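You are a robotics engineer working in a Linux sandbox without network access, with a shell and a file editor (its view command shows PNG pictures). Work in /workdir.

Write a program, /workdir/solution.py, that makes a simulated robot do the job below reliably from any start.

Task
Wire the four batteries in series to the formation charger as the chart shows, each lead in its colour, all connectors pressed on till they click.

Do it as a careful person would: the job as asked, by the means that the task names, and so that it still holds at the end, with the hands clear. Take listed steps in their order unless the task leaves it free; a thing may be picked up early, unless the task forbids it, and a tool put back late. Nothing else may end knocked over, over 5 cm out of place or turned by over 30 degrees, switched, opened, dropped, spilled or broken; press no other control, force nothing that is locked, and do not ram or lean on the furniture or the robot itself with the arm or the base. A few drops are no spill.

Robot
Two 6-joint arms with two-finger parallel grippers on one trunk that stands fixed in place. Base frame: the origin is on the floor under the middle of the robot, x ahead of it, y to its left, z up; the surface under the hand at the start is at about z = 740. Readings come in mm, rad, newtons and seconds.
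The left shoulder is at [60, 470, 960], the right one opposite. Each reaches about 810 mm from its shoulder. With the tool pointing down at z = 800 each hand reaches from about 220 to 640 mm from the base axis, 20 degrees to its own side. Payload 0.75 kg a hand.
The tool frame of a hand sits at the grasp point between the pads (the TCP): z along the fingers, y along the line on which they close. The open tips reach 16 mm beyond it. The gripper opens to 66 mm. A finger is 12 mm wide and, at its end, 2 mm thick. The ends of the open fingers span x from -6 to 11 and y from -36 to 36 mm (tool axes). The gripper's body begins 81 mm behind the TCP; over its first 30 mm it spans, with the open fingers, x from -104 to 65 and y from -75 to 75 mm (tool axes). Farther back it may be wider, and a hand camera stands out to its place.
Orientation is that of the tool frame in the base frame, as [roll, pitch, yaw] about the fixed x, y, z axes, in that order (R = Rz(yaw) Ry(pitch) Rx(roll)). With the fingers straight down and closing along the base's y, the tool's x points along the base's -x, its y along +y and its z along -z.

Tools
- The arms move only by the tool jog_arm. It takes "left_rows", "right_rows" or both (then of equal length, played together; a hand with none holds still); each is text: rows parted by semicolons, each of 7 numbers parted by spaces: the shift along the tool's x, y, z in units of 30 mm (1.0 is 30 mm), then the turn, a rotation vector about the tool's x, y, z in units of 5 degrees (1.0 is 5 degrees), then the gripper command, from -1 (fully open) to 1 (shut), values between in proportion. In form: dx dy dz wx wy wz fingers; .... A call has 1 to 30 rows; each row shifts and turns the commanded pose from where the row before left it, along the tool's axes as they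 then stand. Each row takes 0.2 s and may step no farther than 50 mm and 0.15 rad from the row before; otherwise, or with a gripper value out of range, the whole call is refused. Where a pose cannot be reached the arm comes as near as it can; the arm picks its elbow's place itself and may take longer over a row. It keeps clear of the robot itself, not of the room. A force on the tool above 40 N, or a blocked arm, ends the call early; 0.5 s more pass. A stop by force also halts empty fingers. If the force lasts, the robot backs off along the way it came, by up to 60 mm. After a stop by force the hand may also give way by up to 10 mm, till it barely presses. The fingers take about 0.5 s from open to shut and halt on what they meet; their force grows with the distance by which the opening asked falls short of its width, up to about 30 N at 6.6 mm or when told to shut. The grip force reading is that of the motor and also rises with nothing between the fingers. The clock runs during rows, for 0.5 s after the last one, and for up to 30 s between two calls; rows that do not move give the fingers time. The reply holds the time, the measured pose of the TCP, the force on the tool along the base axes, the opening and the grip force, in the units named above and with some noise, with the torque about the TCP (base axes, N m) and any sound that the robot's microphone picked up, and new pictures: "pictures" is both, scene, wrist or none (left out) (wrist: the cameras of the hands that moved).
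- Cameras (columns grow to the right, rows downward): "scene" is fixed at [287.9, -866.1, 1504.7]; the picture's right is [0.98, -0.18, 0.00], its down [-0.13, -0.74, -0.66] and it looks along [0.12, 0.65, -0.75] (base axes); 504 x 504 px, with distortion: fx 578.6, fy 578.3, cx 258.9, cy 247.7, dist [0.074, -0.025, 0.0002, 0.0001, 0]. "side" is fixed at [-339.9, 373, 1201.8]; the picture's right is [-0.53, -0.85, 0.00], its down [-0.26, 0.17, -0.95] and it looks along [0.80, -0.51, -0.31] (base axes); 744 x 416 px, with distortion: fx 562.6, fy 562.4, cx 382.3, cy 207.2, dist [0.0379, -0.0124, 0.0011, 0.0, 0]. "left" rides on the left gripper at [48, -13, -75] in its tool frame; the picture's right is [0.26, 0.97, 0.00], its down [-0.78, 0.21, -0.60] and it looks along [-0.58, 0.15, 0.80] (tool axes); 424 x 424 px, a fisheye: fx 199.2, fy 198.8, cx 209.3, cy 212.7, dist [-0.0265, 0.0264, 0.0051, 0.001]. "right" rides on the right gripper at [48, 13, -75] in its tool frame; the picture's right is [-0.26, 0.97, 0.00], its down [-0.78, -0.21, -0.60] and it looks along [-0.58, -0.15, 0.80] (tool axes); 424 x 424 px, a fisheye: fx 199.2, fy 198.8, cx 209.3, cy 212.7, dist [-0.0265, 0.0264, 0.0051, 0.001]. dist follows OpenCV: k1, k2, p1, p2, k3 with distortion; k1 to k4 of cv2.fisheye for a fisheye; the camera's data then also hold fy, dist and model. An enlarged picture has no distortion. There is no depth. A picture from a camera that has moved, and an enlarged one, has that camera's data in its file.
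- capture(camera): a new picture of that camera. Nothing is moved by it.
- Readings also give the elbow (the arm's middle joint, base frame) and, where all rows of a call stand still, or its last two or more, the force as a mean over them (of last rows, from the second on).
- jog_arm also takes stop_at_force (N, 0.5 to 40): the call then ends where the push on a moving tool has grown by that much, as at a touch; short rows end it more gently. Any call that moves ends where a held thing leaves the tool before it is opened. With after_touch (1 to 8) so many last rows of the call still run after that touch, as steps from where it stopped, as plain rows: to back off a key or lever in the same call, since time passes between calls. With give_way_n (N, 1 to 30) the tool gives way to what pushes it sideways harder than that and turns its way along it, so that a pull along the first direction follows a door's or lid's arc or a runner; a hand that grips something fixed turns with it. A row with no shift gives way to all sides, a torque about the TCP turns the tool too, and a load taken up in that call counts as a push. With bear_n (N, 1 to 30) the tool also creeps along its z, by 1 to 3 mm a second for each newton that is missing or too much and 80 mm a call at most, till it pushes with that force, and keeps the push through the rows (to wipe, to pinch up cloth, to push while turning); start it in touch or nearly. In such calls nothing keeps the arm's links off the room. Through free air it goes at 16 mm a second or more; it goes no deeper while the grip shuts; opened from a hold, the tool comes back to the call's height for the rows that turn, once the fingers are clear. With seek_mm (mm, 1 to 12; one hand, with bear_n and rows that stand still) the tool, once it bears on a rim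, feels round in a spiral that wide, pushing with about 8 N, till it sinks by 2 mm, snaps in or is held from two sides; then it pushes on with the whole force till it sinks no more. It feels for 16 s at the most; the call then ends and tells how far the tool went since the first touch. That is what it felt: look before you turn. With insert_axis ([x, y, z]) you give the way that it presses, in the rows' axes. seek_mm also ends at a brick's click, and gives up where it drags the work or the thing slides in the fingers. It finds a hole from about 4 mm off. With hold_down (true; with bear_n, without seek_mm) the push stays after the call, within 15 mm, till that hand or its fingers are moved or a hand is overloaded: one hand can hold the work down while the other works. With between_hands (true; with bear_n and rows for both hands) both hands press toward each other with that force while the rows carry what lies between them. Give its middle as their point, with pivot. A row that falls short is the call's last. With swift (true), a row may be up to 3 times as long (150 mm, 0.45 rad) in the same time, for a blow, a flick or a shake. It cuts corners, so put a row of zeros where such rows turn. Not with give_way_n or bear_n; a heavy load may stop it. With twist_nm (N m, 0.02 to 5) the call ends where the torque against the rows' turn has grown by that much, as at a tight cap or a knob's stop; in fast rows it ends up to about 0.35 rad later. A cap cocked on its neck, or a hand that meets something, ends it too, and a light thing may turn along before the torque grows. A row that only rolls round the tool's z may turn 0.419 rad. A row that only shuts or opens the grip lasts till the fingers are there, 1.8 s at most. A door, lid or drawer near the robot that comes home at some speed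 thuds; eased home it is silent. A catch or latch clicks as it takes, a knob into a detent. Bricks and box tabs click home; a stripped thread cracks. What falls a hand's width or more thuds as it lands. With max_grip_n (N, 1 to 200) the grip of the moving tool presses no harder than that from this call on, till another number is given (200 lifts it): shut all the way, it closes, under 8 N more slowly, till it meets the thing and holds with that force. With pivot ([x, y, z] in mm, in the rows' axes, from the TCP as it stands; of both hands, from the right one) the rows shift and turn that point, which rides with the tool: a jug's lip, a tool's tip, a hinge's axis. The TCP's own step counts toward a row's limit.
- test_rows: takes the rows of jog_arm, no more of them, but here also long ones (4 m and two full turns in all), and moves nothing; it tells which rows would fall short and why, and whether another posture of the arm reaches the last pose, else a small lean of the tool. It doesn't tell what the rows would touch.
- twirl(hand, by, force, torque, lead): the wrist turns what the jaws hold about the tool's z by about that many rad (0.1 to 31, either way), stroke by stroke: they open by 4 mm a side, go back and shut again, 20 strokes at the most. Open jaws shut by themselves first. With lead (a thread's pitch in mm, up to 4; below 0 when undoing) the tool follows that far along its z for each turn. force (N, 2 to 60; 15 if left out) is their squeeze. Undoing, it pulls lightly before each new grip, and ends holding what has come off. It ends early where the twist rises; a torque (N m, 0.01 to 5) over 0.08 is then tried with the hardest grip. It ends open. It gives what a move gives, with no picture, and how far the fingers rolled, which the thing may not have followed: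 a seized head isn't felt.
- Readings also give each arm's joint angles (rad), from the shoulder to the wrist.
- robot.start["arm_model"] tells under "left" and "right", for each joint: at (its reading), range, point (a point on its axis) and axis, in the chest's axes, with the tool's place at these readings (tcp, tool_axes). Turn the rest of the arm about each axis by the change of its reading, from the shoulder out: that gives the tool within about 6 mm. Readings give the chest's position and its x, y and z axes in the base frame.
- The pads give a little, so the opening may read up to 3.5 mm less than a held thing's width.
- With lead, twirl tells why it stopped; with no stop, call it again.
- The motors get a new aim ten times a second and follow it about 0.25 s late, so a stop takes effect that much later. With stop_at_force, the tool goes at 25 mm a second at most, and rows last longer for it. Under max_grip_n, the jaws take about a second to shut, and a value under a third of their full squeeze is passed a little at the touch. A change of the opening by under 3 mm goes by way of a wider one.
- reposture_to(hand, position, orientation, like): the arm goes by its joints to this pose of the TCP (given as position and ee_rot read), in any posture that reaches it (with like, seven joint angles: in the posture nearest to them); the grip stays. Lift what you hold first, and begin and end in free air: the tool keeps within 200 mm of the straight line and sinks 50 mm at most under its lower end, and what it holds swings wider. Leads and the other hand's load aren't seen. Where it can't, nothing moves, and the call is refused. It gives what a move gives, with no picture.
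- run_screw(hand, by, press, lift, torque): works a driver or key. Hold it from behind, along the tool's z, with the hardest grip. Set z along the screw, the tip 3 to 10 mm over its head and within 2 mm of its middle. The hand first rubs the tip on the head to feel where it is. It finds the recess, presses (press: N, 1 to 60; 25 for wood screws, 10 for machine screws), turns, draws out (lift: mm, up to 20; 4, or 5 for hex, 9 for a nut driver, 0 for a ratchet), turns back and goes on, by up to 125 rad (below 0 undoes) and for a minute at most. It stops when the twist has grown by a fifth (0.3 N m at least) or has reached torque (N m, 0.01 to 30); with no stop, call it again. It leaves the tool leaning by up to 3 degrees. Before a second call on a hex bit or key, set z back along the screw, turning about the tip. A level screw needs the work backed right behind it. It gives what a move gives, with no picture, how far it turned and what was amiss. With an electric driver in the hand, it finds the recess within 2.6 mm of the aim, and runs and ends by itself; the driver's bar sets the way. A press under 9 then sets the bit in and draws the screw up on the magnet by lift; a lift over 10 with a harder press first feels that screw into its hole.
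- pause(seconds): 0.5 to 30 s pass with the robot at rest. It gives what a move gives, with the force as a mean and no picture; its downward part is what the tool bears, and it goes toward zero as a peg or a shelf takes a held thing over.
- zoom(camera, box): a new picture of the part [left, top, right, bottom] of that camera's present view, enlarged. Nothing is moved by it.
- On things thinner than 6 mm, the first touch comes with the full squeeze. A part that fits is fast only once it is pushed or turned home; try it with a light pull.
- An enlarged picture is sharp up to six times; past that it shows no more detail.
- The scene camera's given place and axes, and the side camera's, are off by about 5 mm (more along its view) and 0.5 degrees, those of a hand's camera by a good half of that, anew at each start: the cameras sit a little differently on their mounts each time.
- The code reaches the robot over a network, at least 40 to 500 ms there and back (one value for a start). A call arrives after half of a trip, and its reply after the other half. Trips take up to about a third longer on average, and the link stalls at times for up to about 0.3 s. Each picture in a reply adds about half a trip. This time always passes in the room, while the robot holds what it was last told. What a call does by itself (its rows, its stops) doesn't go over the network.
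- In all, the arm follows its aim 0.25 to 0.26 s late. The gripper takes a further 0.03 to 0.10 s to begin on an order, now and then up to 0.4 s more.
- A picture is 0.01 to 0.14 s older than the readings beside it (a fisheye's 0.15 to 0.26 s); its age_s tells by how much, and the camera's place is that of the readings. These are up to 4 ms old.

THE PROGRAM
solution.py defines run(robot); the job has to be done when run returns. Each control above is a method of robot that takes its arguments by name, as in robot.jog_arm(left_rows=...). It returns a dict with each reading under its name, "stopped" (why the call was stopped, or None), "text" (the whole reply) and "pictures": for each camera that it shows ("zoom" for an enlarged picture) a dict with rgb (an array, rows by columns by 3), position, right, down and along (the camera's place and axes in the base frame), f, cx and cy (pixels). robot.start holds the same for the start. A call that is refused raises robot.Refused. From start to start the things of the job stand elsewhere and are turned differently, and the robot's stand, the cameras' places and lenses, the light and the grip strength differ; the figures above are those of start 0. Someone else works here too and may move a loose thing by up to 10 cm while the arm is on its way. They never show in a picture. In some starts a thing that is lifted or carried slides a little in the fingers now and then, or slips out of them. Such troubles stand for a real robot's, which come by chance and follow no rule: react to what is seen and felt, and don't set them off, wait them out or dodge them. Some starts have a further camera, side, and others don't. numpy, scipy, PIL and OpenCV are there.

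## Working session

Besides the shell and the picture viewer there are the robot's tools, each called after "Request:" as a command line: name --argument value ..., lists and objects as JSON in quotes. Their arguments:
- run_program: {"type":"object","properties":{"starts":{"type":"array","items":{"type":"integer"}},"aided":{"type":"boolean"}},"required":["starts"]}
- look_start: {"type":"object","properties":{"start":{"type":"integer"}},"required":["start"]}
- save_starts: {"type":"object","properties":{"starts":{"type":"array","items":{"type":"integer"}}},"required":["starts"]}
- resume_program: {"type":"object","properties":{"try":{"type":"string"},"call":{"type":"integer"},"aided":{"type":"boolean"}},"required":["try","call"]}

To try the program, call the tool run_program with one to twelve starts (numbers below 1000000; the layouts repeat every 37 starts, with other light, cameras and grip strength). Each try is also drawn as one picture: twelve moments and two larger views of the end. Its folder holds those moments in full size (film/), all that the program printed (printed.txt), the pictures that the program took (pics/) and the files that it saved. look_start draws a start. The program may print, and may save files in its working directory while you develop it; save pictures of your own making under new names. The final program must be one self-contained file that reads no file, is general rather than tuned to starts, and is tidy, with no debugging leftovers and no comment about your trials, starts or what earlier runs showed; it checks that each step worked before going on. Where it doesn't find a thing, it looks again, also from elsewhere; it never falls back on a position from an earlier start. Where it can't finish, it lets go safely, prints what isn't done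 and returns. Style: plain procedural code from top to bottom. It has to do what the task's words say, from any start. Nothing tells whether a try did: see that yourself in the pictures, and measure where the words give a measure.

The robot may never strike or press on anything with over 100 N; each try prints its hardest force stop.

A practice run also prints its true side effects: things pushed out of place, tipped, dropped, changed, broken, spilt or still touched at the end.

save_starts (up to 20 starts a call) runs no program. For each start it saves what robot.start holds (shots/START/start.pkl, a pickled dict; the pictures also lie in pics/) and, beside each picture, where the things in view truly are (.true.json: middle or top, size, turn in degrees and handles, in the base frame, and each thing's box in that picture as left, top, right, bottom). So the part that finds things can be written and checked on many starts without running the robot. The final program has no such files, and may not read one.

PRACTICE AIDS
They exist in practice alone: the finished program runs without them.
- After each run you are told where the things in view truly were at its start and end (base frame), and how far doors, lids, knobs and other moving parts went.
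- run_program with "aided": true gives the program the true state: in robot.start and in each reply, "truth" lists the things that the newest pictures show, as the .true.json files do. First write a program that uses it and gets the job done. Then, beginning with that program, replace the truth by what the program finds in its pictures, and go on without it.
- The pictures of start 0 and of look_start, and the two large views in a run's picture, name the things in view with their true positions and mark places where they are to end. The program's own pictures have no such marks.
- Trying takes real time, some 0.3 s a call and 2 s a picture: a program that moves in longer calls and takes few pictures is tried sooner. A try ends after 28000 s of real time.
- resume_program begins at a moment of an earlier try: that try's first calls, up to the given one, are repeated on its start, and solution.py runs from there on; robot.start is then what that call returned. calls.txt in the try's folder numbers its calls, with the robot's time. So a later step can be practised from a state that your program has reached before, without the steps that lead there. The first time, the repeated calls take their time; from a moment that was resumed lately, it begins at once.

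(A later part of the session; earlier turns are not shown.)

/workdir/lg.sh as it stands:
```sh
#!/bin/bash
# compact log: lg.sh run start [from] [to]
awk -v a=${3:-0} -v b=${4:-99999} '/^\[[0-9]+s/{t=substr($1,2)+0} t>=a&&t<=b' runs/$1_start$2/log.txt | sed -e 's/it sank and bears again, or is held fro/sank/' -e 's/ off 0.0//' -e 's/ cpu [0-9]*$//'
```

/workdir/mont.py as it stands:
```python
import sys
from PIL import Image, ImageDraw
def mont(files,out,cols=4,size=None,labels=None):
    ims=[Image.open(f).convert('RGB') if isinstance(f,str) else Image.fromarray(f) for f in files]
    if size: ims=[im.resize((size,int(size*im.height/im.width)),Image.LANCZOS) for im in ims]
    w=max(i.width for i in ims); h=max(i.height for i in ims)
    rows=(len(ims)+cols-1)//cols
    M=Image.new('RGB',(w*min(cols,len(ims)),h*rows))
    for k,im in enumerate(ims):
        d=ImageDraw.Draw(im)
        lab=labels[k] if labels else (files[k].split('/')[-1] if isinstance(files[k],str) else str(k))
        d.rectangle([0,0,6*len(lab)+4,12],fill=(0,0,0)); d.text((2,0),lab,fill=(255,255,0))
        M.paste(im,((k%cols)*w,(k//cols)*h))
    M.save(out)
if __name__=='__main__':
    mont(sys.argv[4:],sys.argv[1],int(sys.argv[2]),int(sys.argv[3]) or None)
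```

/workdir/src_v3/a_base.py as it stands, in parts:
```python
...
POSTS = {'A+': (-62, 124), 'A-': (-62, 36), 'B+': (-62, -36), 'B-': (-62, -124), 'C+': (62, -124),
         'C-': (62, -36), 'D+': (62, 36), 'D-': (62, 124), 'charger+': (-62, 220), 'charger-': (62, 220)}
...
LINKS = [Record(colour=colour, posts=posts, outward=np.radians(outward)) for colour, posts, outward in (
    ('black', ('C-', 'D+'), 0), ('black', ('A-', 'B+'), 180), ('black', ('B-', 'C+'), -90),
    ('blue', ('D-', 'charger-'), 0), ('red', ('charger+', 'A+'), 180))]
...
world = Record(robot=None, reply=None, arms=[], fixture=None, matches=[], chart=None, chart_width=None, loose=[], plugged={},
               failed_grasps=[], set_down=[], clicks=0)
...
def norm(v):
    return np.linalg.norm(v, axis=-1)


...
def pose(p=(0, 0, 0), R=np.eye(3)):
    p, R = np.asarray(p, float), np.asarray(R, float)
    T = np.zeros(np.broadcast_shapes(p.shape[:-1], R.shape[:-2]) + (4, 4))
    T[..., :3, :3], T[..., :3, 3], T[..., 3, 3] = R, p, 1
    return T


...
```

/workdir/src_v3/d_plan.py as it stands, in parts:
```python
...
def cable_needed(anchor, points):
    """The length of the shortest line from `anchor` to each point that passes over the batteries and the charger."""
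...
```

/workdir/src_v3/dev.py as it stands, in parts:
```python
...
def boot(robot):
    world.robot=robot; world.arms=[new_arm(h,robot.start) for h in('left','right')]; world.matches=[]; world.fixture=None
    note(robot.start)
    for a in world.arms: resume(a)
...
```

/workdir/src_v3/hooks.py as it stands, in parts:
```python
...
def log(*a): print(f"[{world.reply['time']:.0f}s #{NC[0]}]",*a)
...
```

```bash
cd /workdir && cat src/f_job.py src/z_run.py src/dev.py src/hooks.py vis.py q3.py
```

```text
# ---------------------------------------------------------------- the job

def done(link):
    return all(post in world.plugged for post in link.posts)


def count_loose(colour):
    return sum(post not in world.plugged for link in LINKS if link.colour == colour for post in link.posts)


def observe(colour):
    """Finds the loose connectors of a colour, and their cables; looks farther while some are missing."""
    near, far = ('right', 'left') if colour == 'black' else ('left', 'right')
    views, count = [], count_loose(colour)
    for stage, side in enumerate((near, 'strips', far)):
        views += survey(LOOKOUTS[side])
        world.loose = []
        found = find_connectors(views, colour, count, [753])
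        if stage and len(found) < count:
            found = find_connectors(views, colour, count, [753, 775, 795, 815])
        if len(found) == count:
            break
    for other in COLOURS:
        if other != colour and count_loose(other) and (stage or 'black' not in (colour, other)):
            find_connectors(views, other, count_loose(other), [753])
    for name in {connector.colour for connector in world.loose}:
        pair_up(views, name)
    return found


def pair_up(views, colour):
    """Gives each loose connector of a colour its lead's other end, how sure that is, and the course of its cable."""
    loose = [connector for connector in world.loose if connector.colour == colour]
    ends = loose + [world.plugged[post] for link in LINKS if link.colour == colour and not done(link) for post in link.posts if post in world.plugged]
    cables = trace_cables(views, colour, ends) if len(ends) > 1 else {}
    ways = sorted((sum(cables[pair][0] - 24 for pair in pairs), pairs) for pairs in pairings(list(range(len(ends))), count_loose(colour) - len(loose)))
    for pair in ways[0][1]:
        cost, course = cables[pair]
        for one, other in (pair, pair[::-1]):
            ends[one].partner = ends[other]
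            ends[one].sureness = min([total - ways[0][0] for total, pairs in ways if pair not in pairs], default=99)
            ends[one].cable = np.linspace(course[:-1], course[1:], 3, endpoint=False).reshape(-1, 3) if cost < 15 else None


def rate_options(link, connectors):
    """For each connector, free post and arm the cost of plugging, with the grasp for it; the best first."""
    posts, kinds, options = [post for post in link.posts if post not in world.plugged], grasps(), []
    for arm in world.arms:
        picks = [(connector, pick_costs(arm, connector, kinds)) for connector in connectors if norm(connector.middle - arm.shoulder) < 780]
        for post in posts if picks else ():
            seats = seat_costs(arm, post, kinds.poses[0, kinds.direct])
            for connector, pick in picks:
                partner = connector.partner.middle if len(posts) == 2 and connector.partner is not None else None
                cost, grasp, direct = best_grasp(kinds, pick, seats, boot_costs(link, post, partner), 3.5 + 0.7 * len(world.set_down))
                options.append(Record(cost=cost, arm=arm, connector=connector, post=post, grasp=grasp, direct=direct,
                                      drag=0.0 if partner is None else drag_cost(connector, post)))
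    return sorted(options, key=lambda option: min(option.cost, 12) + option.drag + 0.0001 * norm(option.connector.middle - option.arm.shoulder))


def drag_cost(connector, post):
    """The cost of dragging the lead's other end past other connectors to where it will lie, and of the want of room there."""
    spot, top = landing(connector.partner.middle, post), place(seat_pose(post, 0), (0, 0, 20))
    others = [other for other in world.loose if other is not connector and other is not connector.partner]
    passed = sum(rod_distance(other.middle, connector.partner.middle, spot, 0) < 35 for other in others)
    crowd = sum(ramp(norm(other.middle - spot), 80, 25) for other in others)
    return 0.3 * passed + 0.7 * crowd + spot_costs(spot[None])[0] + 0.001 * norm(connector.middle - top)


def advance(link):
    """One step towards plugging a link: looks, then plugs a connector or lays one where it can be plugged from."""
    connectors = observe(link.colour)
    first = next((world.plugged[post] for post in link.posts if post in world.plugged), None)
    if first is not None:
        connectors = [connector for connector in connectors if connector.partner is first]
    if not connectors:
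        return
    option = rate_options(link, connectors)[0]
    connector = option.connector
    if not examine(option.arm, connector):
        return
    option = rate_options(link, [connector])[0]
    make_way(option.arm)
    held = pick(option.arm, connector, option.grasp) if np.isfinite(option.cost) else None
    if held is not None:
        world.loose = [other for other in world.loose if other is not connector]
        anchor = connector.middle if connector.partner is None else connector.partner.middle
        if option.direct:
            plug(option.arm, held, link, option.post, anchor)
        else:
            set_down(option.arm, held, anchor, option.post)


def run(robot):
    world.robot, world.arms = robot, [new_arm(name, robot.start) for name in ('left', 'right')]
    note(robot.start)
    for arm in world.arms:
        resume(arm)
        park(arm)
    first = find_fixture()
    views = []
    for arm in sorted(world.arms, key=lambda arm: arm is not first):
        make_way(arm)
        views += calibrate_arm(arm)
    for view in views:
        aim_view(view)
        classify(view)
    find_chart(views + survey(LOOKOUTS['strips']))
    for link in LINKS:
        world.set_down, world.failed_grasps = [], []
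        for _ in range(9):
            if not done(link):
                advance(link)
    for arm in world.arms:
        park(arm)
    print('plugged', list(world.plugged))
import os,re,pickle,time
np.set_printoptions(precision=2,suppress=True,linewidth=200)
def startno():
    m=re.search(r'start(\d+)',os.getcwd()); return int(m.group(1)) if m else 0
DOWN=np.diag([-1.,1,-1])
def ori(yaw,tilt,roll=0): return turn(2,np.radians(yaw))@turn(1,-np.radians(tilt))@turn(0,np.radians(roll))@DOWN
def boot(robot):
    world.robot=robot; world.arms=[new_arm(h,robot.start) for h in('left','right')]; world.matches=[]; world.fixture=None
    note(robot.start)
    for a in world.arms: resume(a)
def cons(r,col=''): return [t for t in r['truth'] if t['name'].endswith(col+' connector')]
def cal(robot,which=('right','left')):
    boot(robot)
    for a in world.arms: park(a)
    first=find_fixture(); V=[]
    for a in sorted(world.arms,key=lambda a:a is not first):
        if a.name in which: V+=calibrate_arm(a)
        park(a)
    for a in world.arms: print(a.name,np.degrees(a.offset).round(1),a.mount_error[:3].round(1),[(len(m.marks),round(float(np.sqrt((m.miss**2).mean())),2)) for m in world.matches if m.view.arm is a])
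    print('fixture',world.fixture[:2,3],np.degrees(world.fixture[1,0]).round(2),world.reply['time'])
    return V
def save(name,*x):
    w=dict(vars(world)); w['robot']=None; w['reply']={k:v for k,v in w['reply'].items() if k!='pictures'}
    pickle.dump((w,*x),open(name,'wb'))
def restore(name,robot=None):
    w,*x=pickle.load(open(name,'rb')); vars(world).update(w); world.robot=robot
    return x
FIXT={}
_run=run
TRUTH={}
def fmt(x):
    if isinstance(x,np.ndarray) and x.shape==(4,4): return 'T'+str(x[:3,3].round(1))
    if isinstance(x,Record): return getattr(x,'name',None) or (desc(x.pose) if hasattr(x,'pose') else '')
    if isinstance(x,(list,tuple)): return ''
    return str(x)
def loc(p): return place(inverse(world.fixture),p)
def desc(T):
    m=loc(place(T,(0,0,16.5)))
    return f"({m[0]:.1f},{m[1]:.1f},{m[2]:.1f}) tilt {np.degrees(np.arccos(np.clip(T[2,2],-1,1))):.0f} top@{np.degrees(np.arctan2(T[1,2],T[0,2])):.0f} boot@{np.degrees(np.arctan2(T[1,0],T[0,0])):.0f}/{np.degrees(np.arcsin(T[2,0])):.0f}"
def gdesc(G):
    H=inverse(G); p=place(G,PINCH); z=G[:3,2]
    return f"lean {np.degrees(np.arctan2(G[2,0],-G[2,2])):.0f} s {p[2]:.1f} off {np.hypot(*p[:2]):.1f} around {np.degrees(np.arctan2(-G[0,1],G[1,1])):.0f}"
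def truth(p):
    if not TRUTH.get('t'): return ''
    o=np.append(np.round((world.fixture[:2,3]-(25,0))/50)*50+(25,0),0)
    t=min(TRUTH['t'],key=lambda t:norm(t['centre']-o-loc(p)))
    return f"| true {t['centre']-o} err {(loc(p)-(t['centre']-o)).round(1)} tilt {t['tilt']} yaw {t['yaw']}"
def log(*a): print(f"[{world.reply['time']:.0f}s #{NC[0]}]",*a)
NC=[0]; SAVED=[]
def hook(name,after):
    f=globals()[name]
    def g(*a,**k):
        t0=time.process_time(); r=f(*a,**k); dt=time.process_time()-t0
        m=after(r,*a,**k)
        if m is not None: log(name,m,f'cpu {dt:.0f}' if dt>4 else '')
        return r
    globals()[name]=g
def keep(tag,*x):
    m=world.matches; world.matches=[]; o=[a.optics for a in world.arms]
    for a in world.arms: a.optics=a.optics and Record(**{**vars(slim(a.optics)),'rgb':np.zeros((424,424,0))})
    save(f'{NC[0]:04d}_{tag}.pkl',*x,TRUTH.get('t')); world.matches=m
    for a,v in zip(world.arms,o): a.optics=v
LAST={}
def slim(v):
    w=Record(**vars(v))
    for k in('maps','hand','reach','bare','gaps'): vars(w).pop(k,None)
    return w
def a_obs(r,col):
    return col+''.join(f"\n      {c.colour[:3]} {desc(c.pose)} flaw {c.flaw:.2f} -> {None if c.partner is None else (loc(c.partner.middle)[:2].round(),round(float(c.sureness),1),c.cable is not None)}" for c in world.loose)
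hook('observe',a_obs)
def a_find(r,views,col): keep('find_'+col,[slim(v) for v in views])
hook('pair_up',a_find)
hook('rate_options',lambda r,l,c:'; '.join(f"{o.cost:.2f}+{o.drag:.2f} {o.arm.name} {loc(o.connector.middle)[:2].round()} {o.post} {gdesc(o.grasp)} {'' if o.direct else 'MOVE'}" for o in r[:1]))
def a_insp(r,arm,t,*a): LAST['insp']=r
hook('inspect',a_insp)
def a_ex(r,arm,c):
    keep('exam',[slim(v) for v in LAST['insp']],c.colour,c.middle); return f"{r} {desc(c.pose)} flaw {c.flaw:.2f} margin {c.margin:.0f} {truth(c.middle)}"
hook('examine',a_ex)
def a_cu(r,*a): LAST['cu']=r
hook('close_up',a_cu)
def a_ll(r,arm,c):
    keep('last',slim(LAST['cu']),c.colour,c.pose); return 'gone' if r is None else f"{(place(r,(0,0,16.5))-c.middle).round(1)}"
hook('last_look',a_ll)
hook('grip',lambda r,arm,o,*a:f"{o} -> {r}" if o==0 else None)
def a_pick(r,arm,c,g):
    LAST['held']=r; return 'FAILED' if r is None else gdesc(inverse(r))+f" q {joints(arm).round(2)}"
hook('pick',a_pick)
hook('resting_poses',lambda r,arm,held,*a:desc(r[0]@held) if r else 'NONE')
def a_ih(r,arm,col,h):
    LAST['held']=r; keep('hand',slim(LAST['cu']),col,h,r); T=tool(arm)@r
    return f"{gdesc(inverse(r))} mouth moved {(r[:3,3]-h[:3,3]).round(1)} now {desc(T)} {truth(place(T,(0,0,16.5)))}"
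hook('look_in_hand',a_ih)
hook('carry',lambda r,arm,h,*a:None if r else f"FAILED w {world.reply[arm.name+'_width']}")
TR=[]
def traced(name):
    f=globals()[name]
    def g(arm,*a):
        global send
        s0=send; L=[]; post=a[0] if isinstance(a[0],str) else LAST.get('post'); LAST['post']=post; held=LAST['held']
        def send(arm,aims,rest=1):
            r=s0(arm,aims,rest); e=loc((tool(arm)@held)[:3,3] if name!='press_top' else place(tool(arm),(2.9,0,16)))-(*POSTS[post],0); f=world.reply.get(arm.name+'_mean force')
            L.append(f"({e[0]:.1f},{e[1]:.1f},{e[2]:.1f}"+(f"|{f[2]:.0f}" if f is not None else '')+f"{'*' if world.reply.get('heard') else ''})"); return r
        pre=''
        if name=='lower_on_post':
            c0=world.clicks
            T=tool(arm)@held; m=place(T,(0,0,16.5))
            if TRUTH.get('t'): close_up(arm,m,32)
            pre=f"q {joints(arm).round(2)} {desc(T)} {truth(m)}\n      "
        try: r=f(arm,*a)
        finally: send=s0
        if name=='lower_on_post':
            T=tool(arm)@held; L.append(f" END {(loc(T[:3,3])-(*POSTS[post],0)).round(1)} {'CLICK' if world.clicks>c0 else ''} {LAST.get('seek')}")
        log(name,post,'OK' if r is not None and r is not False else 'FAILED',pre+''.join(L)); return r
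    globals()[name]=g
for n in('lower_on_post','bear_down','press_top'): traced(n)
hook('resume',lambda r,arm:LAST.get('text') if world.matches else None)
_send=send
def send(arm,aims,rest=1):
    r=_send(arm,aims,rest)
    if len(aims): LAST['text']=f"lead {((arm.aim-arm.read)*1e3).round()} q {arm.read.round(2)}"
    return r
hook('set_down',lambda r,*a:'done')
hook('travel',lambda r,*a:None if r else 'FAILED')
hook('find_chart',lambda r,*a:f"{loc(world.chart[:3,3]).round()} {world.chart_width} fixture {world.fixture[:2,3].round(1)} res {np.mean([norm(m.miss).mean() for m in world.matches]):.2f} n {len(world.matches)}")
class Rb:
    def __init__(s,robot): s.robot=robot; s.start=robot.start
    def __getattr__(s,k):
        if k=='Refused': return s.robot.Refused
        def f(**kw):
            r=getattr(s.robot,k)(**kw); NC[0]+=1
            if 'seek_mm' in kw: LAST['seek']=str(r['stopped']).split('):')[-1].split('; the comm')[0][:40]+str([l.split(':')[1] for l in r['text'].split('\n') if 'first touch' in l])
            if r.get('truth') and r.get('pictures'): TRUTH['t']=[t for t in r['truth'] if 'connector' in t['name']] or TRUTH.get('t')
            if world.reply and 'seek_mm' not in kw and (r.get('stopped') or (r.get('heard') and 'snap' not in str(r['heard']))): log('!!',k,r.get('stopped'),r.get('heard'))
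            return r
        return f
def run(robot):
    import sys,traceback; sys.stdout=open('log.txt','w',buffering=1)
    try: _run(Rb(robot))
    except Exception: print(traceback.format_exc())
    log('END',len(world.plugged),'plugged; cpu',round(time.process_time()))
exec(open('/workdir/core.py').read()); exec(open('/workdir/src/dev.py').read())
from mont import mont
import glob
def draw(view,poses,cols=((0,255,0),(255,255,0),(255,0,255)),gain=1.0):
    im=np.clip(255*(view.rgb/255.)**(1/gain),0,255).astype(np.uint8).copy(); a=np.linspace(0,2*np.pi,25)
    for T,c in zip(poses,list(cols)*9):
        if T is None: continue
        for z,r in((0,11),(0,6),(33,11)):
            cv2.polylines(im,[project(view,place(T,np.column_stack([r*np.cos(a),r*np.sin(a),z+0*a]))).round().astype(np.int32)],False,c,1)
        cv2.polylines(im,[project(view,place(T,[(11,0,20),(21,0,20)])).round().astype(np.int32)],False,c,2)
    return im
exec(open('vis.py').read())
def brightness(view, points):
    return np.log(sample(view.rgb, project(view, points)).sum(-1) + 15.0)
rows=[]
for f in sorted(glob.glob('runs/022_start*/*_exam.pkl'))[::2]:
    V,col,mid,t=restore(f)
    for v in V: classify(v)
    c=min(world.loose,key=lambda c:norm(c.middle-mid)); T=c.pose
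    o=np.append(np.round((world.fixture[:2,3]-(25,0))/50)*50+(25,0),0)
    tt=min(t,key=lambda x:norm(x['centre']-o-place(inverse(world.fixture),mid)))
    out=[]
    a=np.radians(np.arange(0,360,20)); ring=np.column_stack([np.cos(a),np.sin(a),0*a])
    for level,sg in((0,-1),(HEIGHT,1)):
        s=''
        for v in V:
            facing=sg*T[:3,2]@unit(v.pose[:3,3]-place(T,(0,0,level)))
            if facing>0.1:
                inner=brightness(v,place(T,np.vstack([2*ring,4.5*ring])+level*UP)); rim=brightness(v,place(T,8.6*ring+level*UP))
                s+=f" {facing:.2f}:{np.median(abs(inner-np.median(rim))):.2f}/{np.median(abs(rim-np.median(rim))):.2f}"
        out.append(s)
    print(f[9:-9],col[:3],tt['tilt'],f"est {np.degrees(np.arccos(T[2,2])):.0f} m{c.margin:.0f}",'MOUTH',out[0],'TOP',out[1])
```

View /workdir/start0/pics/000_scene.png

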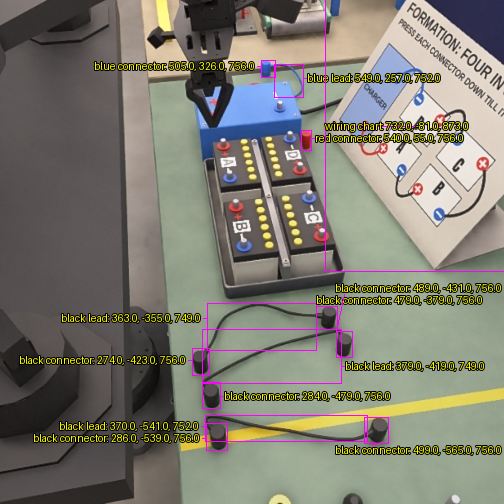

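```bash
cd /workdir && ls runs | tail -12 && ls runs/022_start0 | grep -v pkl && ./lg.sh 022 0 | cut -c1-260 | head -120
```

```text
021_start3
021_start5
021_start6
021_start8
022_start0
022_start1
022_start10
022_start2
022_start3
022_start5
022_start8
022_start9
calls.txt
film
film.png
log.txt
pics
printed.txt
solution.py
[123s #57] find_chart [216.  50.   0.] 235.0 fixture [ 429.9 -145.4] res 0.27 n 35 
[138s #69] observe black
      bla (74.9,-414.4,756.5) tilt 5 top@132 boot@-158/-2 flaw 0.19 -> (array([-137., -389.]), 16.7, True)
      bla (-149.0,-273.0,755.5) tilt 1 top@3 boot@51/-1 flaw 0.23 -> (array([  55., -228.]), 7.1, True)
      bla (-139.4,-328.2,754.8) tilt 5 top@-19 boot@109/3 flaw 0.25 -> (array([  66., -279.]), 7.1, True)
      bla (-137.4,-388.9,755.6) tilt 6 top@42 boot@122/-1 flaw 0.29 -> (array([  75., -414.]), 16.7, True)
      bla (54.8,-228.1,754.0) tilt 1 top@-121 boot@168/-0 flaw 0.31 -> (array([-149., -273.]), 7.1, True)
      bla (65.9,-279.3,753.2) tilt 1 top@-128 boot@94/1 flaw 0.37 -> (array([-139., -328.]), 7.1, True)
[138s #69] rate_options 0.22+0.66 right [-149. -273.] C- lean 12 s 11.0 around -8 
[162s #75] examine True (-149.4,-274.1,755.4) tilt 1 top@104 boot@54/-0 flaw 0.05 margin 64 | true [-151. -273.  756.] err [ 1.6 -1.1 -0.6] tilt 0 yaw 53.0 
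[162s #75] rate_options 0.22+0.66 right [-149. -274.] C- lean 12 s 11.0 around -8  
[172s #79] last_look [ 0.1 -0.  -0.4] 
[181s #86] grip 0 -> 20.8 
[183s #87] pick lean 12 s 9.9 off 0.6 around -8 q [ 0.33  0.17  2.42 -0.18  0.71 -0.32] 
[208s #93] lower_on_post C- OK q [0.5  0.66 1.2  0.22 1.3  1.47] (61.6,-38.2,874.3) tilt 0 top@-4 boot@-52/-0 | true [ 62. -39. 876.] err [-0.4  0.8 -1.7] tilt 1 yaw -51.0
      (2.1,2.5,855.7)(0.2,0.9,850.3)(0.2,-0.1,844.5) END [ -0.7   0.9 830.1]   sank[' [-0.2, -0.1, -5.7]']
[214s #98] bear_down C- OK (-0.7,0.9,829.9|-0)(-0.5,1.1,830.1|5)(-0.5,1.0,830.1|8)(-0.5,1.0,828.4|14*)(-0.5,1.1,828.2)
[233s #113] observe black
      bla (35.8,-198.2,748.5) tilt 90 top@32 boot@122/61 flaw 0.21 -> (array([ 62., -36.]), 53.5, False)
      bla (-139.9,-328.7,754.2) tilt 5 top@-10 boot@110/3 flaw 0.24 -> (array([  66., -279.]), 17.8, True)
      bla (75.1,-415.3,755.1) tilt 5 top@118 boot@-158/-1 flaw 0.24 -> (array([-138., -389.]), 17.8, True)
      bla (-137.8,-389.3,754.7) tilt 6 top@35 boot@122/-0 flaw 0.32 -> (array([  75., -415.]), 17.8, True)
      bla (65.9,-279.2,752.2) tilt 1 top@-126 boot@94/1 flaw 0.38 -> (array([-140., -329.]), 17.8, True)
[233s #113] rate_options 4.12+0.00 right [  36. -198.] D+ lean 100 s 5.5 around 30 MOVE 
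[258s #119] examine True (35.2,-197.7,749.9) tilt 90 top@31 boot@121/59 flaw 0.09 margin 24 | true [  34. -199.  751.] err [ 1.2  1.3 -1.1] tilt 90 yaw 120.0 
[258s #119] rate_options 3.88+0.00 right [  35. -198.] D+ lean 100 s 8.0 around 38 MOVE 
[265s #123] last_look [-0.7 -0.2  0.2] 
[275s #131] grip 0 -> 20.8 
[276s #132] pick lean 100 s 6.5 off 1.2 around 37 q [0.22 0.43 1.96 0.26 0.63 2.65] 
[276s #132] resting_poses (17.0,-225.0,753.0) tilt 90 top@-75 boot@15/53 
[288s #135] resume lead [-56.  33.  12. -29.  34. -86.] q [ 0.39  0.47  1.86 -0.17  0.81 -1.27] 
[292s #137] resume lead [-63.  26.  29. -25.  14. -85.] q [ 0.4   0.5   1.85 -0.17  0.8  -1.25] 
[296s #139] resume lead [-58.  27.  33. -24.  17. -98.] q [ 0.39  0.5   1.86 -0.17  0.79 -1.24] 
[300s #142] set_down done 
[314s #154] observe black
      bla (-137.0,-389.4,753.0) tilt 2 top@28 boot@120/0 flaw 0.15 -> (array([  76., -414.]), 16.9, True)
      bla (76.1,-414.2,754.2) tilt 2 top@132 boot@-162/-1 flaw 0.18 -> (array([-137., -389.]), 16.9, True)
      bla (65.3,-279.6,754.0) tilt 2 top@174 boot@91/-0 flaw 0.21 -> (array([-139., -329.]), 16.9, True)
      bla (-139.4,-328.5,754.9) tilt 3 top@4 boot@111/1 flaw 0.23 -> (array([  65., -280.]), 16.9, True)
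      bla (38.9,-186.0,750.7) tilt 90 top@-172 boot@-82/34 flaw 0.27 -> (array([ 62., -36.]), 22.2, False)
[314s #154] rate_options 5.22+0.00 right [  39. -186.] D+ lean 90 s 5.5 around 38 MOVE 
[340s #160] examine True (38.8,-185.1,749.0) tilt 91 top@-171 boot@-81/43 flaw 0.10 margin 29 | true [  37. -187.  751.] err [ 1.8  1.9 -2. ] tilt 90 yaw -81.0 
[340s #160] rate_options 6.55+0.00 right [  39. -185.] D+ lean 90 s 8.0 around 30 MOVE 
[349s #164] last_look [ 0.  -0.6  0.4] 
[358s #171] grip 0 -> 21.1 
[359s #172] pick lean 90 s 7.5 off 0.2 around 30 q [ 0.18  0.57  1.73  0.41  0.86 -0.26] 
[359s #172] resting_poses (117.0,-225.0,753.0) tilt 90 top@-90 boot@0/60 
[369s #176] resume lead [-91.   2.  -4. -34.   2. -54.] q [ 0.22  0.76  1.4   0.06  1.02 -1.39] 
[373s #179] set_down done 
[387s #191] observe black
      bla (76.0,-414.3,753.6) tilt 2 top@101 boot@-161/0 flaw 0.14 -> (array([-137., -390.]), 17.4, True)
      bla (-136.7,-389.5,753.9) tilt 2 top@54 boot@121/-1 flaw 0.20 -> (array([  76., -414.]), 17.4, True)
      bla (65.5,-279.7,753.9) tilt 2 top@160 boot@91/-1 flaw 0.22 -> (array([-139., -329.]), 17.4, True)
      bla (104.4,-207.8,750.3) tilt 91 top@-136 boot@-47/55 flaw 0.23 -> (array([ 62., -36.]), 55.1, True)
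      bla (-139.4,-328.6,755.2) tilt 3 top@-68 boot@108/3 flaw 0.26 -> (array([  65., -280.]), 17.4, True)
[387s #191] rate_options 1.69+0.00 right [ 104. -208.] D+ lean -51 s 30.2 around -142  
[413s #197] examine True (104.7,-207.2,749.7) tilt 94 top@-135 boot@-53/62 flaw 0.12 margin 19 | true [ 102. -209.  751.] err [ 2.7  1.8 -1.3] tilt 90 yaw -47.0 
[413s #197] rate_options 2.19+0.00 right [ 105. -207.] D+ lean -51 s 30.2 around -150  
[423s #201] last_look [-0.  -0.4 -0.1] 
[429s #205] grip 0 -> 20.5 
[431s #206] pick lean -51 s 29.4 off 0.3 around -150 q [0.04 0.53 2.06 1.7  0.45 0.83] 
[461s #217] lower_on_post D+ OK q [ 0.99  0.95  0.84 -0.89  1.59  1.88] (64.7,34.7,877.5) tilt 2 top@168 boot@105/-1 | true [ 65.  33. 872.] err [-0.3  1.7  5.5] tilt 5 yaw 101.0
      (0.4,-0.8,854.9)(0.2,1.3,850.0)(-0.4,2.7,845.7)(-0.6,2.1,846.1)(-1.0,-1.7,846.6)(-0.4,-1.3,844.2)(-0.5,-1.4,844.3) END [  2.1  -0.8 836.4]   sank[' [0.8, 2.0, -7.6]']
[463s #219] bear_down D+ OK (1.7,-0.6,836.2|-0*)(1.7,-0.5,836.2)
[486s #234] observe black
      bla (75.4,-414.8,755.8) tilt 4 top@112 boot@-160/-0 flaw 0.28 -> (array([-137., -389.]), 17.1, True)
      bla (-139.7,-328.6,755.8) tilt 6 top@-6 boot@112/3 flaw 0.29 -> (array([  61., -276.]), 17.1, True)
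      bla (61.1,-275.6,755.4) tilt 1 top@163 boot@92/-0 flaw 0.32 -> (array([-140., -329.]), 17.1, True)
      bla (-137.5,-389.2,756.0) tilt 7 top@41 boot@122/-1 flaw 0.34 -> (array([  75., -415.]), 17.1, True)
[486s #234] rate_options 0.15+0.35 right [  61. -276.] B+ lean 0 s 11.0 around -158 
[511s #240] examine True (62.0,-275.3,754.3) tilt 1 top@-159 boot@92/0 flaw 0.05 margin 63 | true [  59. -277.  756.] err [ 3.   1.7 -1.7] tilt 0 yaw 89.0 
[511s #240] rate_options 0.15+0.35 right [  62. -275.] B+ lean 0 s 11.0 around -158 
[528s #245] last_look [-0.6 -0.3 -0.5] 
[539s #255] grip 0 -> 20.8 
[541s #256] pick lean -0 s 10.0 off 0.4 around -157 q [ 0.11  0.54  1.74 -0.01  0.84  1.26] 
[556s #262] lower_on_post B+ OK q [ 0.75  0.34  1.72 -0.02  1.07 -0.43] (-58.8,-41.3,877.1) tilt 1 top@149 boot@-135/-0 | true [-58. -42. 878.] err [-0.8  0.7 -0.9] tilt 2 yaw -135.0
      (0.7,-0.1,853.6)(0.3,1.2,849.8)(0.0,0.8,847.3) END [ -0.6   0.6 834. ]   sank[' [-2.5, -2.0, -7.6]']
[562s #267] bear_down B+ FAILED (-0.6,0.8,834.0|1)(-0.5,0.6,833.9|1)(-0.5,0.5,834.0|8)(-0.5,0.4,833.2|10)(-0.6,0.7,833.1)
[576s #278] bear_down B+ OK (0.6,0.6,861.0|6)(0.3,-0.6,860.6|9)(-0.3,-0.7,856.6|16*)(-0.3,-0.3,856.6)
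[578s #279] press_top B+ OK (1.3,-1.1,897.8|2)(0.3,1.3,885.9)(0.1,0.1,876.8)(0.5,0.5,867.8)(0.5,0.4,867.7|6)(0.1,-0.9,867.3|9)(-0.4,-0.9,863.3|16*)(-0.4,-0.6,863.3)(-1.6,-1.4,906.3)
[593s #291] observe black
      bla (-80.0,-245.3,750.2) tilt 90 top@-32 boot@-123/66 flaw 0.12 -> (array([-62., -36.]), 97.7, True)
      bla (-137.3,-389.7,754.7) tilt 4 top@42 boot@121/-1 flaw 0.19 -> (array([  76., -415.]), 97.7, True)
      bla (75.8,-415.1,754.1) tilt 4 top@115 boot@-161/-0 flaw 0.24 -> (array([-137., -390.]), 97.7, True)
[593s #291] rate_options 1.23+0.00 right [ -80. -245.] A- lean -51 s 30.2 around 158  
[610s #297] examine True (-79.8,-244.6,750.5) tilt 89 top@-31 boot@-123/65 flaw 0.12 margin 60 | true [ -82. -245.  751.] err [ 2.2  0.4 -0.5] tilt 90 yaw -123.0 
[610s #297] rate_options 1.20+0.00 right [ -80. -245.] A- lean -51 s 30.2 around 158  
[620s #301] last_look [-0.5 -0.1 -0.2] 
[627s #306] grip 0 -> 20.5 
[629s #307] pick lean -51 s 29.5 off 0.4 around 158 q [-0.01  0.59  1.85  0.37  1.28  0.32] 
[654s #315] lower_on_post A- OK q [ 1.18  0.69  1.3  -0.82  1.58  2.16] (-55.8,35.0,882.0) tilt 2 top@-167 boot@158/-1 | true [-55.  35. 881.] err [-0.8 -0.   1. ] tilt 2 yaw 157.0
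      (1.4,1.3,853.8)(0.2,-0.1,850.7)(-0.5,1.8,847.9)(-0.5,-0.5,844.4) END [  0.4  -1.1 831.2] CLICK  sank[' [1.1, -0.1, -6.5]']
[673s #330] observe black
      bla (75.4,-414.7,755.7) tilt 3 top@85 boot@-161/1 flaw 0.21 -> (array([-137., -388.]), 99.0, True)
      bla (-136.9,-388.5,756.9) tilt 8 top@20 boot@122/2 flaw 0.28 -> (array([  75., -415.]), 99.0, True)
[673s #330] rate_options 0.03+0.31 right [  75. -415.] C+ lean 0 s 11.0 around 158 
[691s #336] examine True (77.1,-414.6,754.0) tilt 0 top@-174 boot@-161/-0 flaw 0.06 margin 77 | true [  74. -415.  756.] err [ 3.1  0.4 -2. ] tilt 0 yaw -162.0 
[691s #336] rate_options 0.02+0.31 right [  77. -415.] C+ lean 0 s 11.0 around 158 
[702s #340] last_look [-0.4  0.3 -0.6] 
[712s #348] grip 0 -> 20.5 
[713s #349] pick lean -0 s 9.8 around 158 q [-0.19  0.61  1.62 -0.01  0.89 -0.14] 
[733s #359] lower_on_post C+ OK q [ 0.43  0.51  1.41 -0.01  1.2  -0.22] (66.4,-124.8,882.5) tilt 1 top@173 boot@-120/-0 | true [  66. -126.  885.] err [ 0.4  1.2 -2.5] tilt 1 yaw -123.0
      (2.2,-0.7,854.8)(0.8,0.4,850.8)(-1.3,-0.4,843.5)(-1.3,-0.5,843.5)(-1.3,-1.1,845.4)(1.8,1.2,845.8)(-0.2,-0.5,845.9) END [  1.1   1.8 833. ]   sank[' [-2.5, 0.2, -7.2]']
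[738s #364] bear_down C+ FAILED (0.8,1.8,832.9|-1)(1.0,1.9,833.1|3)(1.0,1.8,833.0|8)(1.0,1.7,832.0|11)(0.9,1.8,832.1)
[757s #379] bear_down C+ OK (1.1,0.8,860.6|4)(0.2,0.3,860.5|5)(-0.3,0.2,860.5|9)(0.3,-0.1,856.1|17*)(1.4,0.5,856.6)
[759s #380] press_top C+ OK (-0.5,-0.6,899.9|2)(1.0,0.9,883.5)(-0.9,0.4,877.0)(-1.1,0.4,876.0)(-0.5,-1.1,874.6)(0.6,-0.3,874.3)(1.3,1.1,867.1)(1.1,0.9,867.0|4)(0.2,0.3,866.9|5)(-0.2,0.2,866.9|9)(0.4,-0.1,862.5|17*)(1.5,0.6,863.0)(2.1,0.2,909.4)
[771s #392] observe black
      bla (-40.1,-268.0,750.2) tilt 90 top@-138 boot@132/-18 flaw 0.16 -> (array([  62., -124.]), 99.0, True)
[771s #392] rate_options 1.85+0.00 right [ -40. -268.] B- lean 51 s 30.2 around -112  
[786s #398] examine True (-40.1,-267.8,749.8) tilt 90 top@-139 boot@131/-21 flaw 0.10 margin 52 | true [ -42. -268.  751.] err [ 1.9  0.2 -1.2] tilt 90 yaw 130.0 
[786s #398] rate_options 2.03+0.00 right [ -40. -268.] B- lean 57 s 30.2 around -112  
[798s #403] last_look [ 0.4 -0.4  0.3] 
[810s #413] grip 0 -> 20.5 
[812s #414] pick lean 57 s 29.4 off 0.6 around -113 q [-0.12  0.22  2.53  1.62  0.42 -2.35] 
[825s #420] lower_on_post B- OK q [ 0.99  0.52  1.73 -0.79  1.58 -0.69] (-58.7,-124.1,875.9) tilt 1 top@-151 boot@-134/-1 | true [ -58. -126.  876.] err [-0.7  1.9 -0.1] tilt 5 yaw -144.0
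      (1.2,-0.5,854.0)(1.1,0.5,850.1)(-0.4,0.7,845.3) END [ -1.    2.7 835.2]   sank[' [-0.6, 1.8, -8.1]']
[831s #425] bear_down B- OK (-0.8,2.7,835.2|1)(-0.8,2.5,835.1|10)(-1.0,2.4,834.4|13)(-0.9,2.1,830.7|12*)(-0.8,2.4,830.5)
[856s #439] observe blue
      blu (80.5,474.6,756.4) tilt 3 top@-95 boot@10/1 flaw 0.08 -> (array([ 42., 330.]), 99.0, True)
      blu (42.0,329.5,756.9) tilt 2 top@-31 boot@15/-1 flaw 0.14 -> (array([ 80., 475.]), 99.0, True)
```

```bash
cd /workdir && cat fixes.json; nproc; free -g; ls shots | tr '\n' ' '; cat fake.py | head -60
```

```text
{"0": [425, -150], "1": [475, 0], "2": [425, -150], "3": [475, 0], "4": [525, -50], "5": [525, -100], "6": [425, 0], "7": [475, -100], "8": [425, 0], "9": [425, -200], "10": [475, -100], "11": [525, -100], "12": [525, -100], "13": [525, -100], "14": [475, -100], "15": [425, -200], "16": [425, 0], "17": [475, -200], "18": [425, -100], "19": [425, -200], "20": [425, -100], "21": [475, -100], "22": [475, -150], "23": [475, -100], "24": [475, -150], "25": [425, -100], "26": [475, 0], "27": [525, 0], "28": [475, -100], "29": [475, -100], "30": [475, 0], "31": [425, -100], "32": [425, -150], "33": [525, -150], "34": [475, -50], "35": [475, -50], "36": [525, -100]}2
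               total        used        free      shared  buff/cache   available
Mem:               3           0           3           0           0           3
Swap:              0           0           0
0 1 10 11 12 13 14 15 16 17 18 19 2 20 21 22 23 24 25 26 27 28 29 3 30 31 32 33 34 35 36 37 38 39 4 5 6 7 8 9 import sys,json,pickle,traceback
exec(open('core.py').read()); exec(open('src/z_run.py').read()); exec(open('src/dev.py').read())
def truth_of(s):
    T={}
    for f in('scene','left','right','side'):
        try: L=json.load(open(f'shots/{s}/pics/000_{f}.true.json'))['things']
        except: continue
        for t in L: T[(t['name'],tuple(t['centre']))]=t
    return list(T.values())
FIXES=json.load(open('fixes.json'))
SIM=Record()
def setup(s,seed=0):
    start=pickle.load(open(f'shots/{s}/start.pkl','rb')); world.arms=[new_arm(h,start) for h in('left','right')]
    world.plugged={}; world.failed_grasps=[]; world.set_down=[]; world.loose=[]; world.reply={'time':0,'left_width':66,'right_width':66}
    for a in world.arms: a.read=a.aim=solve(a,pose(a.shoulder+(260,0,110),DOWN)); a.parked=True
    world.fixture=pose((*FIXES[str(s)],0)); T=truth_of(s); ch=([t for t in T if 'chart' in t['name']]+[dict(centre=world.fixture[:3,3]+(330,50,0),yaw=-90)])[0]
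    world.chart=pose((*ch['centre'][:2],0),turn(2,np.radians(ch['yaw']+90)))@pose((-96,0,0)); world.chart_width=235
    SIM.rng=np.random.default_rng(seed+s); SIM.con=[]; SIM.held=None; SIM.gap=99
    L=[]
    for f in('scene','left','right','side'):
        try: A=json.load(open(f'shots/{s}/pics/000_{f}.true.json'))['things']
        except: continue
        for k,t in enumerate(A):
            P=A[k+1:k+3]
            if 'lead' in t['name'] and len(P)==2 and all('connector' in p['name'] for p in P) and P[0]['centre'] not in [l['centre'] for l in L]: L+=P
    for t in L:
        R=turn(2,np.radians(t['yaw']))@turn(0,np.radians(t['tilt'])*SIM.rng.choice([-1,1]))
        P=pose(t['centre'],R)@pose((0,0,-16.5)); SIM.con.append(Record(colour=t['name'].split()[0],pose=P,middle=np.array(t['centre']),flaw=.1,cable=None))
    for k,c in enumerate(SIM.con): c.partner=SIM.con[k^1] if k^1<len(SIM.con) else None
def setp(c,P): c.pose=P; c.middle=place(P,(0,0,16.5))
def send(arm,aims,rest=1,**o):
    arm.parked=False
    if len(aims):
        assert np.isfinite(aims).all()
        arm.aim=aims[-1]; arm.read=arm.aim-arm.sag-arm.way*arm.play; world.reply['time']+=0.2*len(aims)
    world.reply['time']+=.7+.2*rest
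    if arm.opening==0 and SIM.held is None:
        c=min(SIM.con,key=lambda c:norm(c.middle-tool(arm)[:3,3])); SIM.held=c,inverse(tool(arm))@c.pose,arm; world.reply[arm.name+'_width']=21
    elif SIM.held and SIM.held[2] is arm:
        c,H,_=SIM.held; setp(c,tool(arm)@H)
        if arm.opening>0: SIM.held=None; world.reply[arm.name+'_width']=arm.opening
    return True
def observe(col):
    world.loose=[c for c in SIM.con if c.middle[2]<800]; return [c for c in world.loose if c.colour==col]
def examine(arm,c): make_way(arm); return True
def last_look(arm,c): return c.pose
def look_in_hand(arm,col,h): return h
def press(arm,post,heading,held,offset):
    c=SIM.held[0]; glide(arm,seat_pose(post,heading)@inverse(held)); SIM.last=c,post; p=c.partner
    if p is not None and p.middle[2]<800:
        spot=landing(p.middle,post); top=c.middle; w=unit((top-spot)[:2]); spot[:2]+=w*SIM.rng.uniform(0,25)
        for _ in range(60):
            if min(box_distance(place(inverse(world.fixture),spot),*b) for b in BLOCKS)<19: spot[:2]-=w*2
        R=turn(2,np.arctan2(w[1],w[0])+SIM.rng.normal()*.5)@turn(1,-np.radians(SIM.rng.uniform(-20,30)))@turn(0,SIM.rng.choice([-1,1])*np.pi/2)
        setp(p,pose(shifted_to(spot,751),R)@pose((0,0,-16.5)))
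    return True
_let=let_go
def let_go(arm):
    _let(arm)
    if getattr(SIM,'last',None):
```

```bash
cd /workdir && cat > r1.py <<'EOF'
exec(open('vis.py').read())
import re
world.fixture=pose()
for f in sorted(glob.glob('runs/02[012]_start*/log.txt')):
    L=open(f).read().split('\n'); obs=[]; ev=[]
    for l in L:
        if ' observe ' in l: cur=[]; ev.append(('obs',cur))
        m=re.match(r'\s+(bla|red|blu) \(([-\d.]+),([-\d.]+),([-\d.]+)\) tilt (\d+) top@(-?\d+) boot@(-?\d+)/(-?\d+) flaw [\d.]+ -> (.*)',l)
        if m and ev and ev[-1][0]=='obs':
            p=re.findall(r'-?\d+\.?\d*',m.group(9))
            cur.append((m.group(1),np.array([float(m.group(k)) for k in(2,3,4)]),int(m.group(5)),int(m.group(6)),int(m.group(7)),int(m.group(8)),np.array([float(p[0]),float(p[1])]) if len(p)>1 else None))
        m=re.search(r'examine True \(([-\d.]+),([-\d.]+)',l)
        if m: ev.append(('ex',np.array([float(m.group(1)),float(m.group(2))])))
        m=re.search(r'lower_on_post (\S+) OK.*boot@(-?\d+)',l)
        if m: ev.append(('plug',m.group(1),int(m.group(2))))
    done=set()
    for i,e in enumerate(ev):
        if e[0]=='plug':
            link=[l for l in LINKS if e[1] in l.posts][0]; first=not any(p in done for p in link.posts); done.add(e[1])
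            if not first: continue
            ex=[x for x in ev[:i] if x[0]=='ex']; ob=[x for x in ev[:i] if x[0]=='obs']; af=[x for x in ev[i:] if x[0]=='obs']
            if not(ex and ob and af and ob[-1][1]): continue
            c=min(ob[-1][1],key=lambda c:norm(c[1][:2]-ex[-1][1]))
            if c[6] is None: continue
            p=min(ob[-1][1],key=lambda d:norm(d[1][:2]-c[6]))
            a=[d for d in af[0][1] if d[6] is not None and norm(d[6]-POSTS[e[1]])<3]
            top=np.array([*POSTS[e[1]],850.]); 
            s=f"{f[5:-8]:12s} {e[1]:9s} boot {e[2]:4d} from {c[1][:2].round()} partner {p[1][:2].round()} t{p[2]} b{p[4]} need {cable_needed(top,p[1][None])[0]:.0f}"
            if a: d=a[0]; s+=f" -> {d[1].round()} t{d[2]} top@{d[3]} boot@{d[4]}/{d[5]} need {cable_needed(top,d[1][None])[0]:.0f} dir {np.degrees(np.arctan2(*(top-d[1])[1::-1])):.0f}"
            print(s)
EOF
python3 r1.py | sort -k2,2 | cut -c1-200
```

```text
022_start5   A+        boot    7 from [125. 313.] partner [131. 102.] t49 b140 need 239 -> [115. 176. 752.] t93 top@168 boot@97/80 need 217 dir -164
022_start0   B+        boot -135 from [  61. -276.] partner [-140. -329.] t6 b112 need 317 -> [ -80. -245.  750.] t90 top@-32 boot@-123/66 need 237 dir 85
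022_start1   B+        boot  -60 from [  53. -342.] partner [-154. -386.] t4 b-26 need 374 -> [ -56. -187.  750.] t90 top@-129 boot@-39/-18 need 196 dir 92
022_start2   B+        boot  -97 from [ 132. -228.] partner [  10. -372.] t1 b-78 need 357 -> [ -46. -254.  752.] t88 top@-155 boot@-68/-47 need 244 dir 94
022_start3   B+        boot -120 from [  63. -284.] partner [-142. -329.] t1 b35 need 318 -> [-118. -221.  750.] t90 top@-170 boot@100/15 need 221 dir 73
022_start5   B+        boot  -97 from [-130. -340.] partner [  16. -427.] t3 b-108 need 409 -> [  82. -170.  752.] t86 top@-97 boot@22/81 need 238 dir 137
022_start8   B+        boot -120 from [  54. -339.] partner [-150. -384.] t3 b-44 need 371 -> [-101. -222.  751.] t90 top@-168 boot@103/77 need 221 dir 78
022_start9   B+        boot -128 from [ -58. -286.] partner [ -50. -350.] t1 b83 need 330 -> [ -74. -202.  751.] t90 top@10 boot@100/27 need 205 dir 86
020_start1   B-        boot  128 from [-154.  -63.] partner [-125.   34.] t1 b146 need 196
020_start2   B-        boot  -44 from [  10. -371.] partner [ 132. -228.] t3 b-64 need 240
020_start6   B-        boot  -60 from [ 158. -342.] partner [  16. -190.] t87 b-5 need 141
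022_start1   B-        boot -135 from [-152.   17.] partner [-85.   7.] t65 b95 need 153 -> [-129.  -45.  751.] t91 top@110 boot@-160/-14 need 145 dir -50
022_start2   B-        boot  -98 from [  16. -220.] partner [-139. -364.] t2 b-177 need 270 -> [-113. -285.  755.] t1 top@-32 boot@-129/0 need 194 dir 73
020_start0   C+        boot  -89 from [-150. -273.] partner [  54. -229.] t0 b169 need 142
020_start5   C+        boot  -60 from [-164. -124.] partner [ -43. -240.] t4 b-86 need 184
020_start8   C+        boot  -59 from [-151. -273.] partner [  51. -230.] t3 b94 need 142
020_start9   C+        boot -106 from [-152. -273.] partner [  53. -229.] t2 b153 need 143
022_start0   C+        boot -120 from [  75. -415.] partner [-137. -388.] t8 b122 need 344 -> [ -40. -268.  750.] t90 top@-138 boot@132/-18 need 203 dir 55
022_start5   C+        boot  -76 from [  37. -244.] partner [  54. -163.] t33 b-177 need 100 -> [  52. -196.  758.] t134 top@167 boot@138/42 need 117 dir 82
022_start8   C+        boot -106 from [ -14. -424.] partner [  24. -398.] t7 b39 need 292 -> [  55. -218.  756.] t5 top@-127 boot@40/4 need 133 dir 86
022_start9   C+        boot  -75 from [  80. -192.] partner [  89. -405.] t95 b-133 need 299 -> [  86. -312.  750.] t90 top@-119 boot@151/-16 need 214 dir 97
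022_start0   C-        boot  -52 from [-149. -273.] partner [  55. -228.] t1 b168 need 221 -> [  36. -198.  748.] t90 top@32 boot@122/61 need 205 dir 81
022_start1   C-        boot  -30 from [-144. -329.] partner [  65. -281.] t2 b-64 need 264 -> [  99. -175.  751.] t90 top@-8 boot@82/-25 need 186 dir 105
022_start2   C-        boot  -30 from [ 117. -370.] partner [ 241. -191.] t1 b170 need 256 -> [ 197. -153.  754.] t3 top@-169 boot@59/2 need 203 dir 139
022_start3   C-        boot  -22 from [-145. -279.] partner [  63. -284.] t1 b-137 need 268 -> [ -12. -175.  751.] t89 top@-65 boot@14/-84 need 217 dir 62
022_start5   C-        boot  -76 from [-150. -273.] partner [  55. -229.] t0 b-154 need 222 -> [  22. -226.  751.] t92 top@30 boot@117/55 need 225 dir 78
022_start8   C-        boot  -22 from [-151. -273.] partner [  52. -230.] t1 b94 need 221 -> [  38. -179.  753.] t96 top@-137 boot@134/7 need 191 dir 81
022_start9   C-        boot  -75 from [-151. -273.] partner [  53. -229.] t1 b154 need 222 -> [  43. -210.  750.] t90 top@59 boot@149/2 need 210 dir 84
022_start0   charger+  boot -105 from [ 86. 414.] partner [118. 226.] t10 b110 need 233 -> [117. 214. 772.] t92 top@-175 boot@108/82 need 220 dir 178
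022_start1   charger+  boot  -30 from [177. 279.] partner [120. 304.] t97 b-68 need 256 -> [123. 305. 772.] t71 top@-5 boot@-124/55 need 241 dir -155
022_start2   charger+  boot   83 from [ 53. 378.] partner [ 24. 449.] t3 b102 need 264 -> [ -1. 424. 752.] t94 top@161 boot@90/77 need 239 dir -107
022_start3   charger+  boot  158 from [ 53. 361.] partner [-152.  318.] t2 b168 need 165 -> [-141.  328.  758.] t47 top@168 boot@56/22 need 167 dir -54
022_start8   charger+  boot   99 from [-161.  325.] partner [ 52. 355.] t2 b17 need 217 -> [-50. 335. 752.] t88 top@-30 boot@59/-44 need 176 dir -96
022_start9   charger+  boot   52 from [182. 410.] partner [237. 436.] t7 b95 need 384 -> [110. 306. 773.] t62 top@95 boot@-84/62 need 235 dir -153
022_start0   charger-  boot   46 from [ 42. 330.] partner [ 80. 475.] t3 b10 need 273 -> [ 68. 377. 751.] t90 top@49 boot@-41/-12 need 197 dir -92
022_start1   charger-  boot   68 from [-88. 361.] partner [ 94. 370.] t0 b75 need 193 -> [ 85. 347. 755.] t0 top@-24 boot@61/0 need 180 dir -100
022_start2   charger-  boot   68 from [-141.  372.] partner [ 64. 416.] t4 b130 need 222 -> [ 16. 376. 752.] t85 top@-2 boot@95/57 need 200 dir -74
022_start3   charger-  boot   54 from [-140.  372.] partner [ 65. 416.] t4 b133 need 222 -> [ 73. 398. 751.] t88 top@25 boot@114/-6 need 212 dir -94
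022_start5   charger-  boot   59 from [-141.  371.] partner [ 64. 416.] t3 b-62 need 222 -> [ 90. 394. 759.] t21 top@-133 boot@-148/-20 need 205 dir -99
022_start8   charger-  boot   76 from [-142.  370.] partner [ 65. 417.] t2 b-72 need 222 -> [ 89. 409. 752.] t94 top@16 boot@-75/-18 need 221 dir -98
022_start9   charger-  boot  104 from [-142.  372.] partner [ 62. 415.] t3 b-128 need 222
022_start10  B+        boot -134 from [  63. -285.] partner [-143. -329.] t1 b74 need 318 -> [ -67. -256.  751.] t88 top@159 boot@74/-66 need 245 dir 89
020_start10  C+        boot  -81 from [-152. -274.] partner [  54. -237.] t89 b-167 need 150
020_start11  C+        boot  -98 from [-149. -273.] partner [  56. -228.] t2 b168 need 141
022_start10  C+        boot -112 from [  52. -341.] partner [-152. -384.] t3 b-8 need 350 -> [ -74. -266.  751.] t91 top@159 boot@69/20 need 220 dir 46
022_start10  C-        boot  -59 from [-152. -274.] partner [  53. -230.] t1 b-64 need 221 -> [  63. -198.  751.] t91 top@-85 boot@-175/18 need 201 dir 90
022_start10  charger+  boot   61 from [-152.  317.] partner [ 54. 361.] t4 b-170 need 221 -> [ 42. 376. 749.] t88 top@102 boot@-163/66 need 224 dir -124
022_start10  charger-  boot   39 from [-142.  372.] partner [ 62. 415.] t3 b69 need 221 -> [ 78. 405. 750.] t90 top@30 boot@120/39 need 217 dir -95
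```

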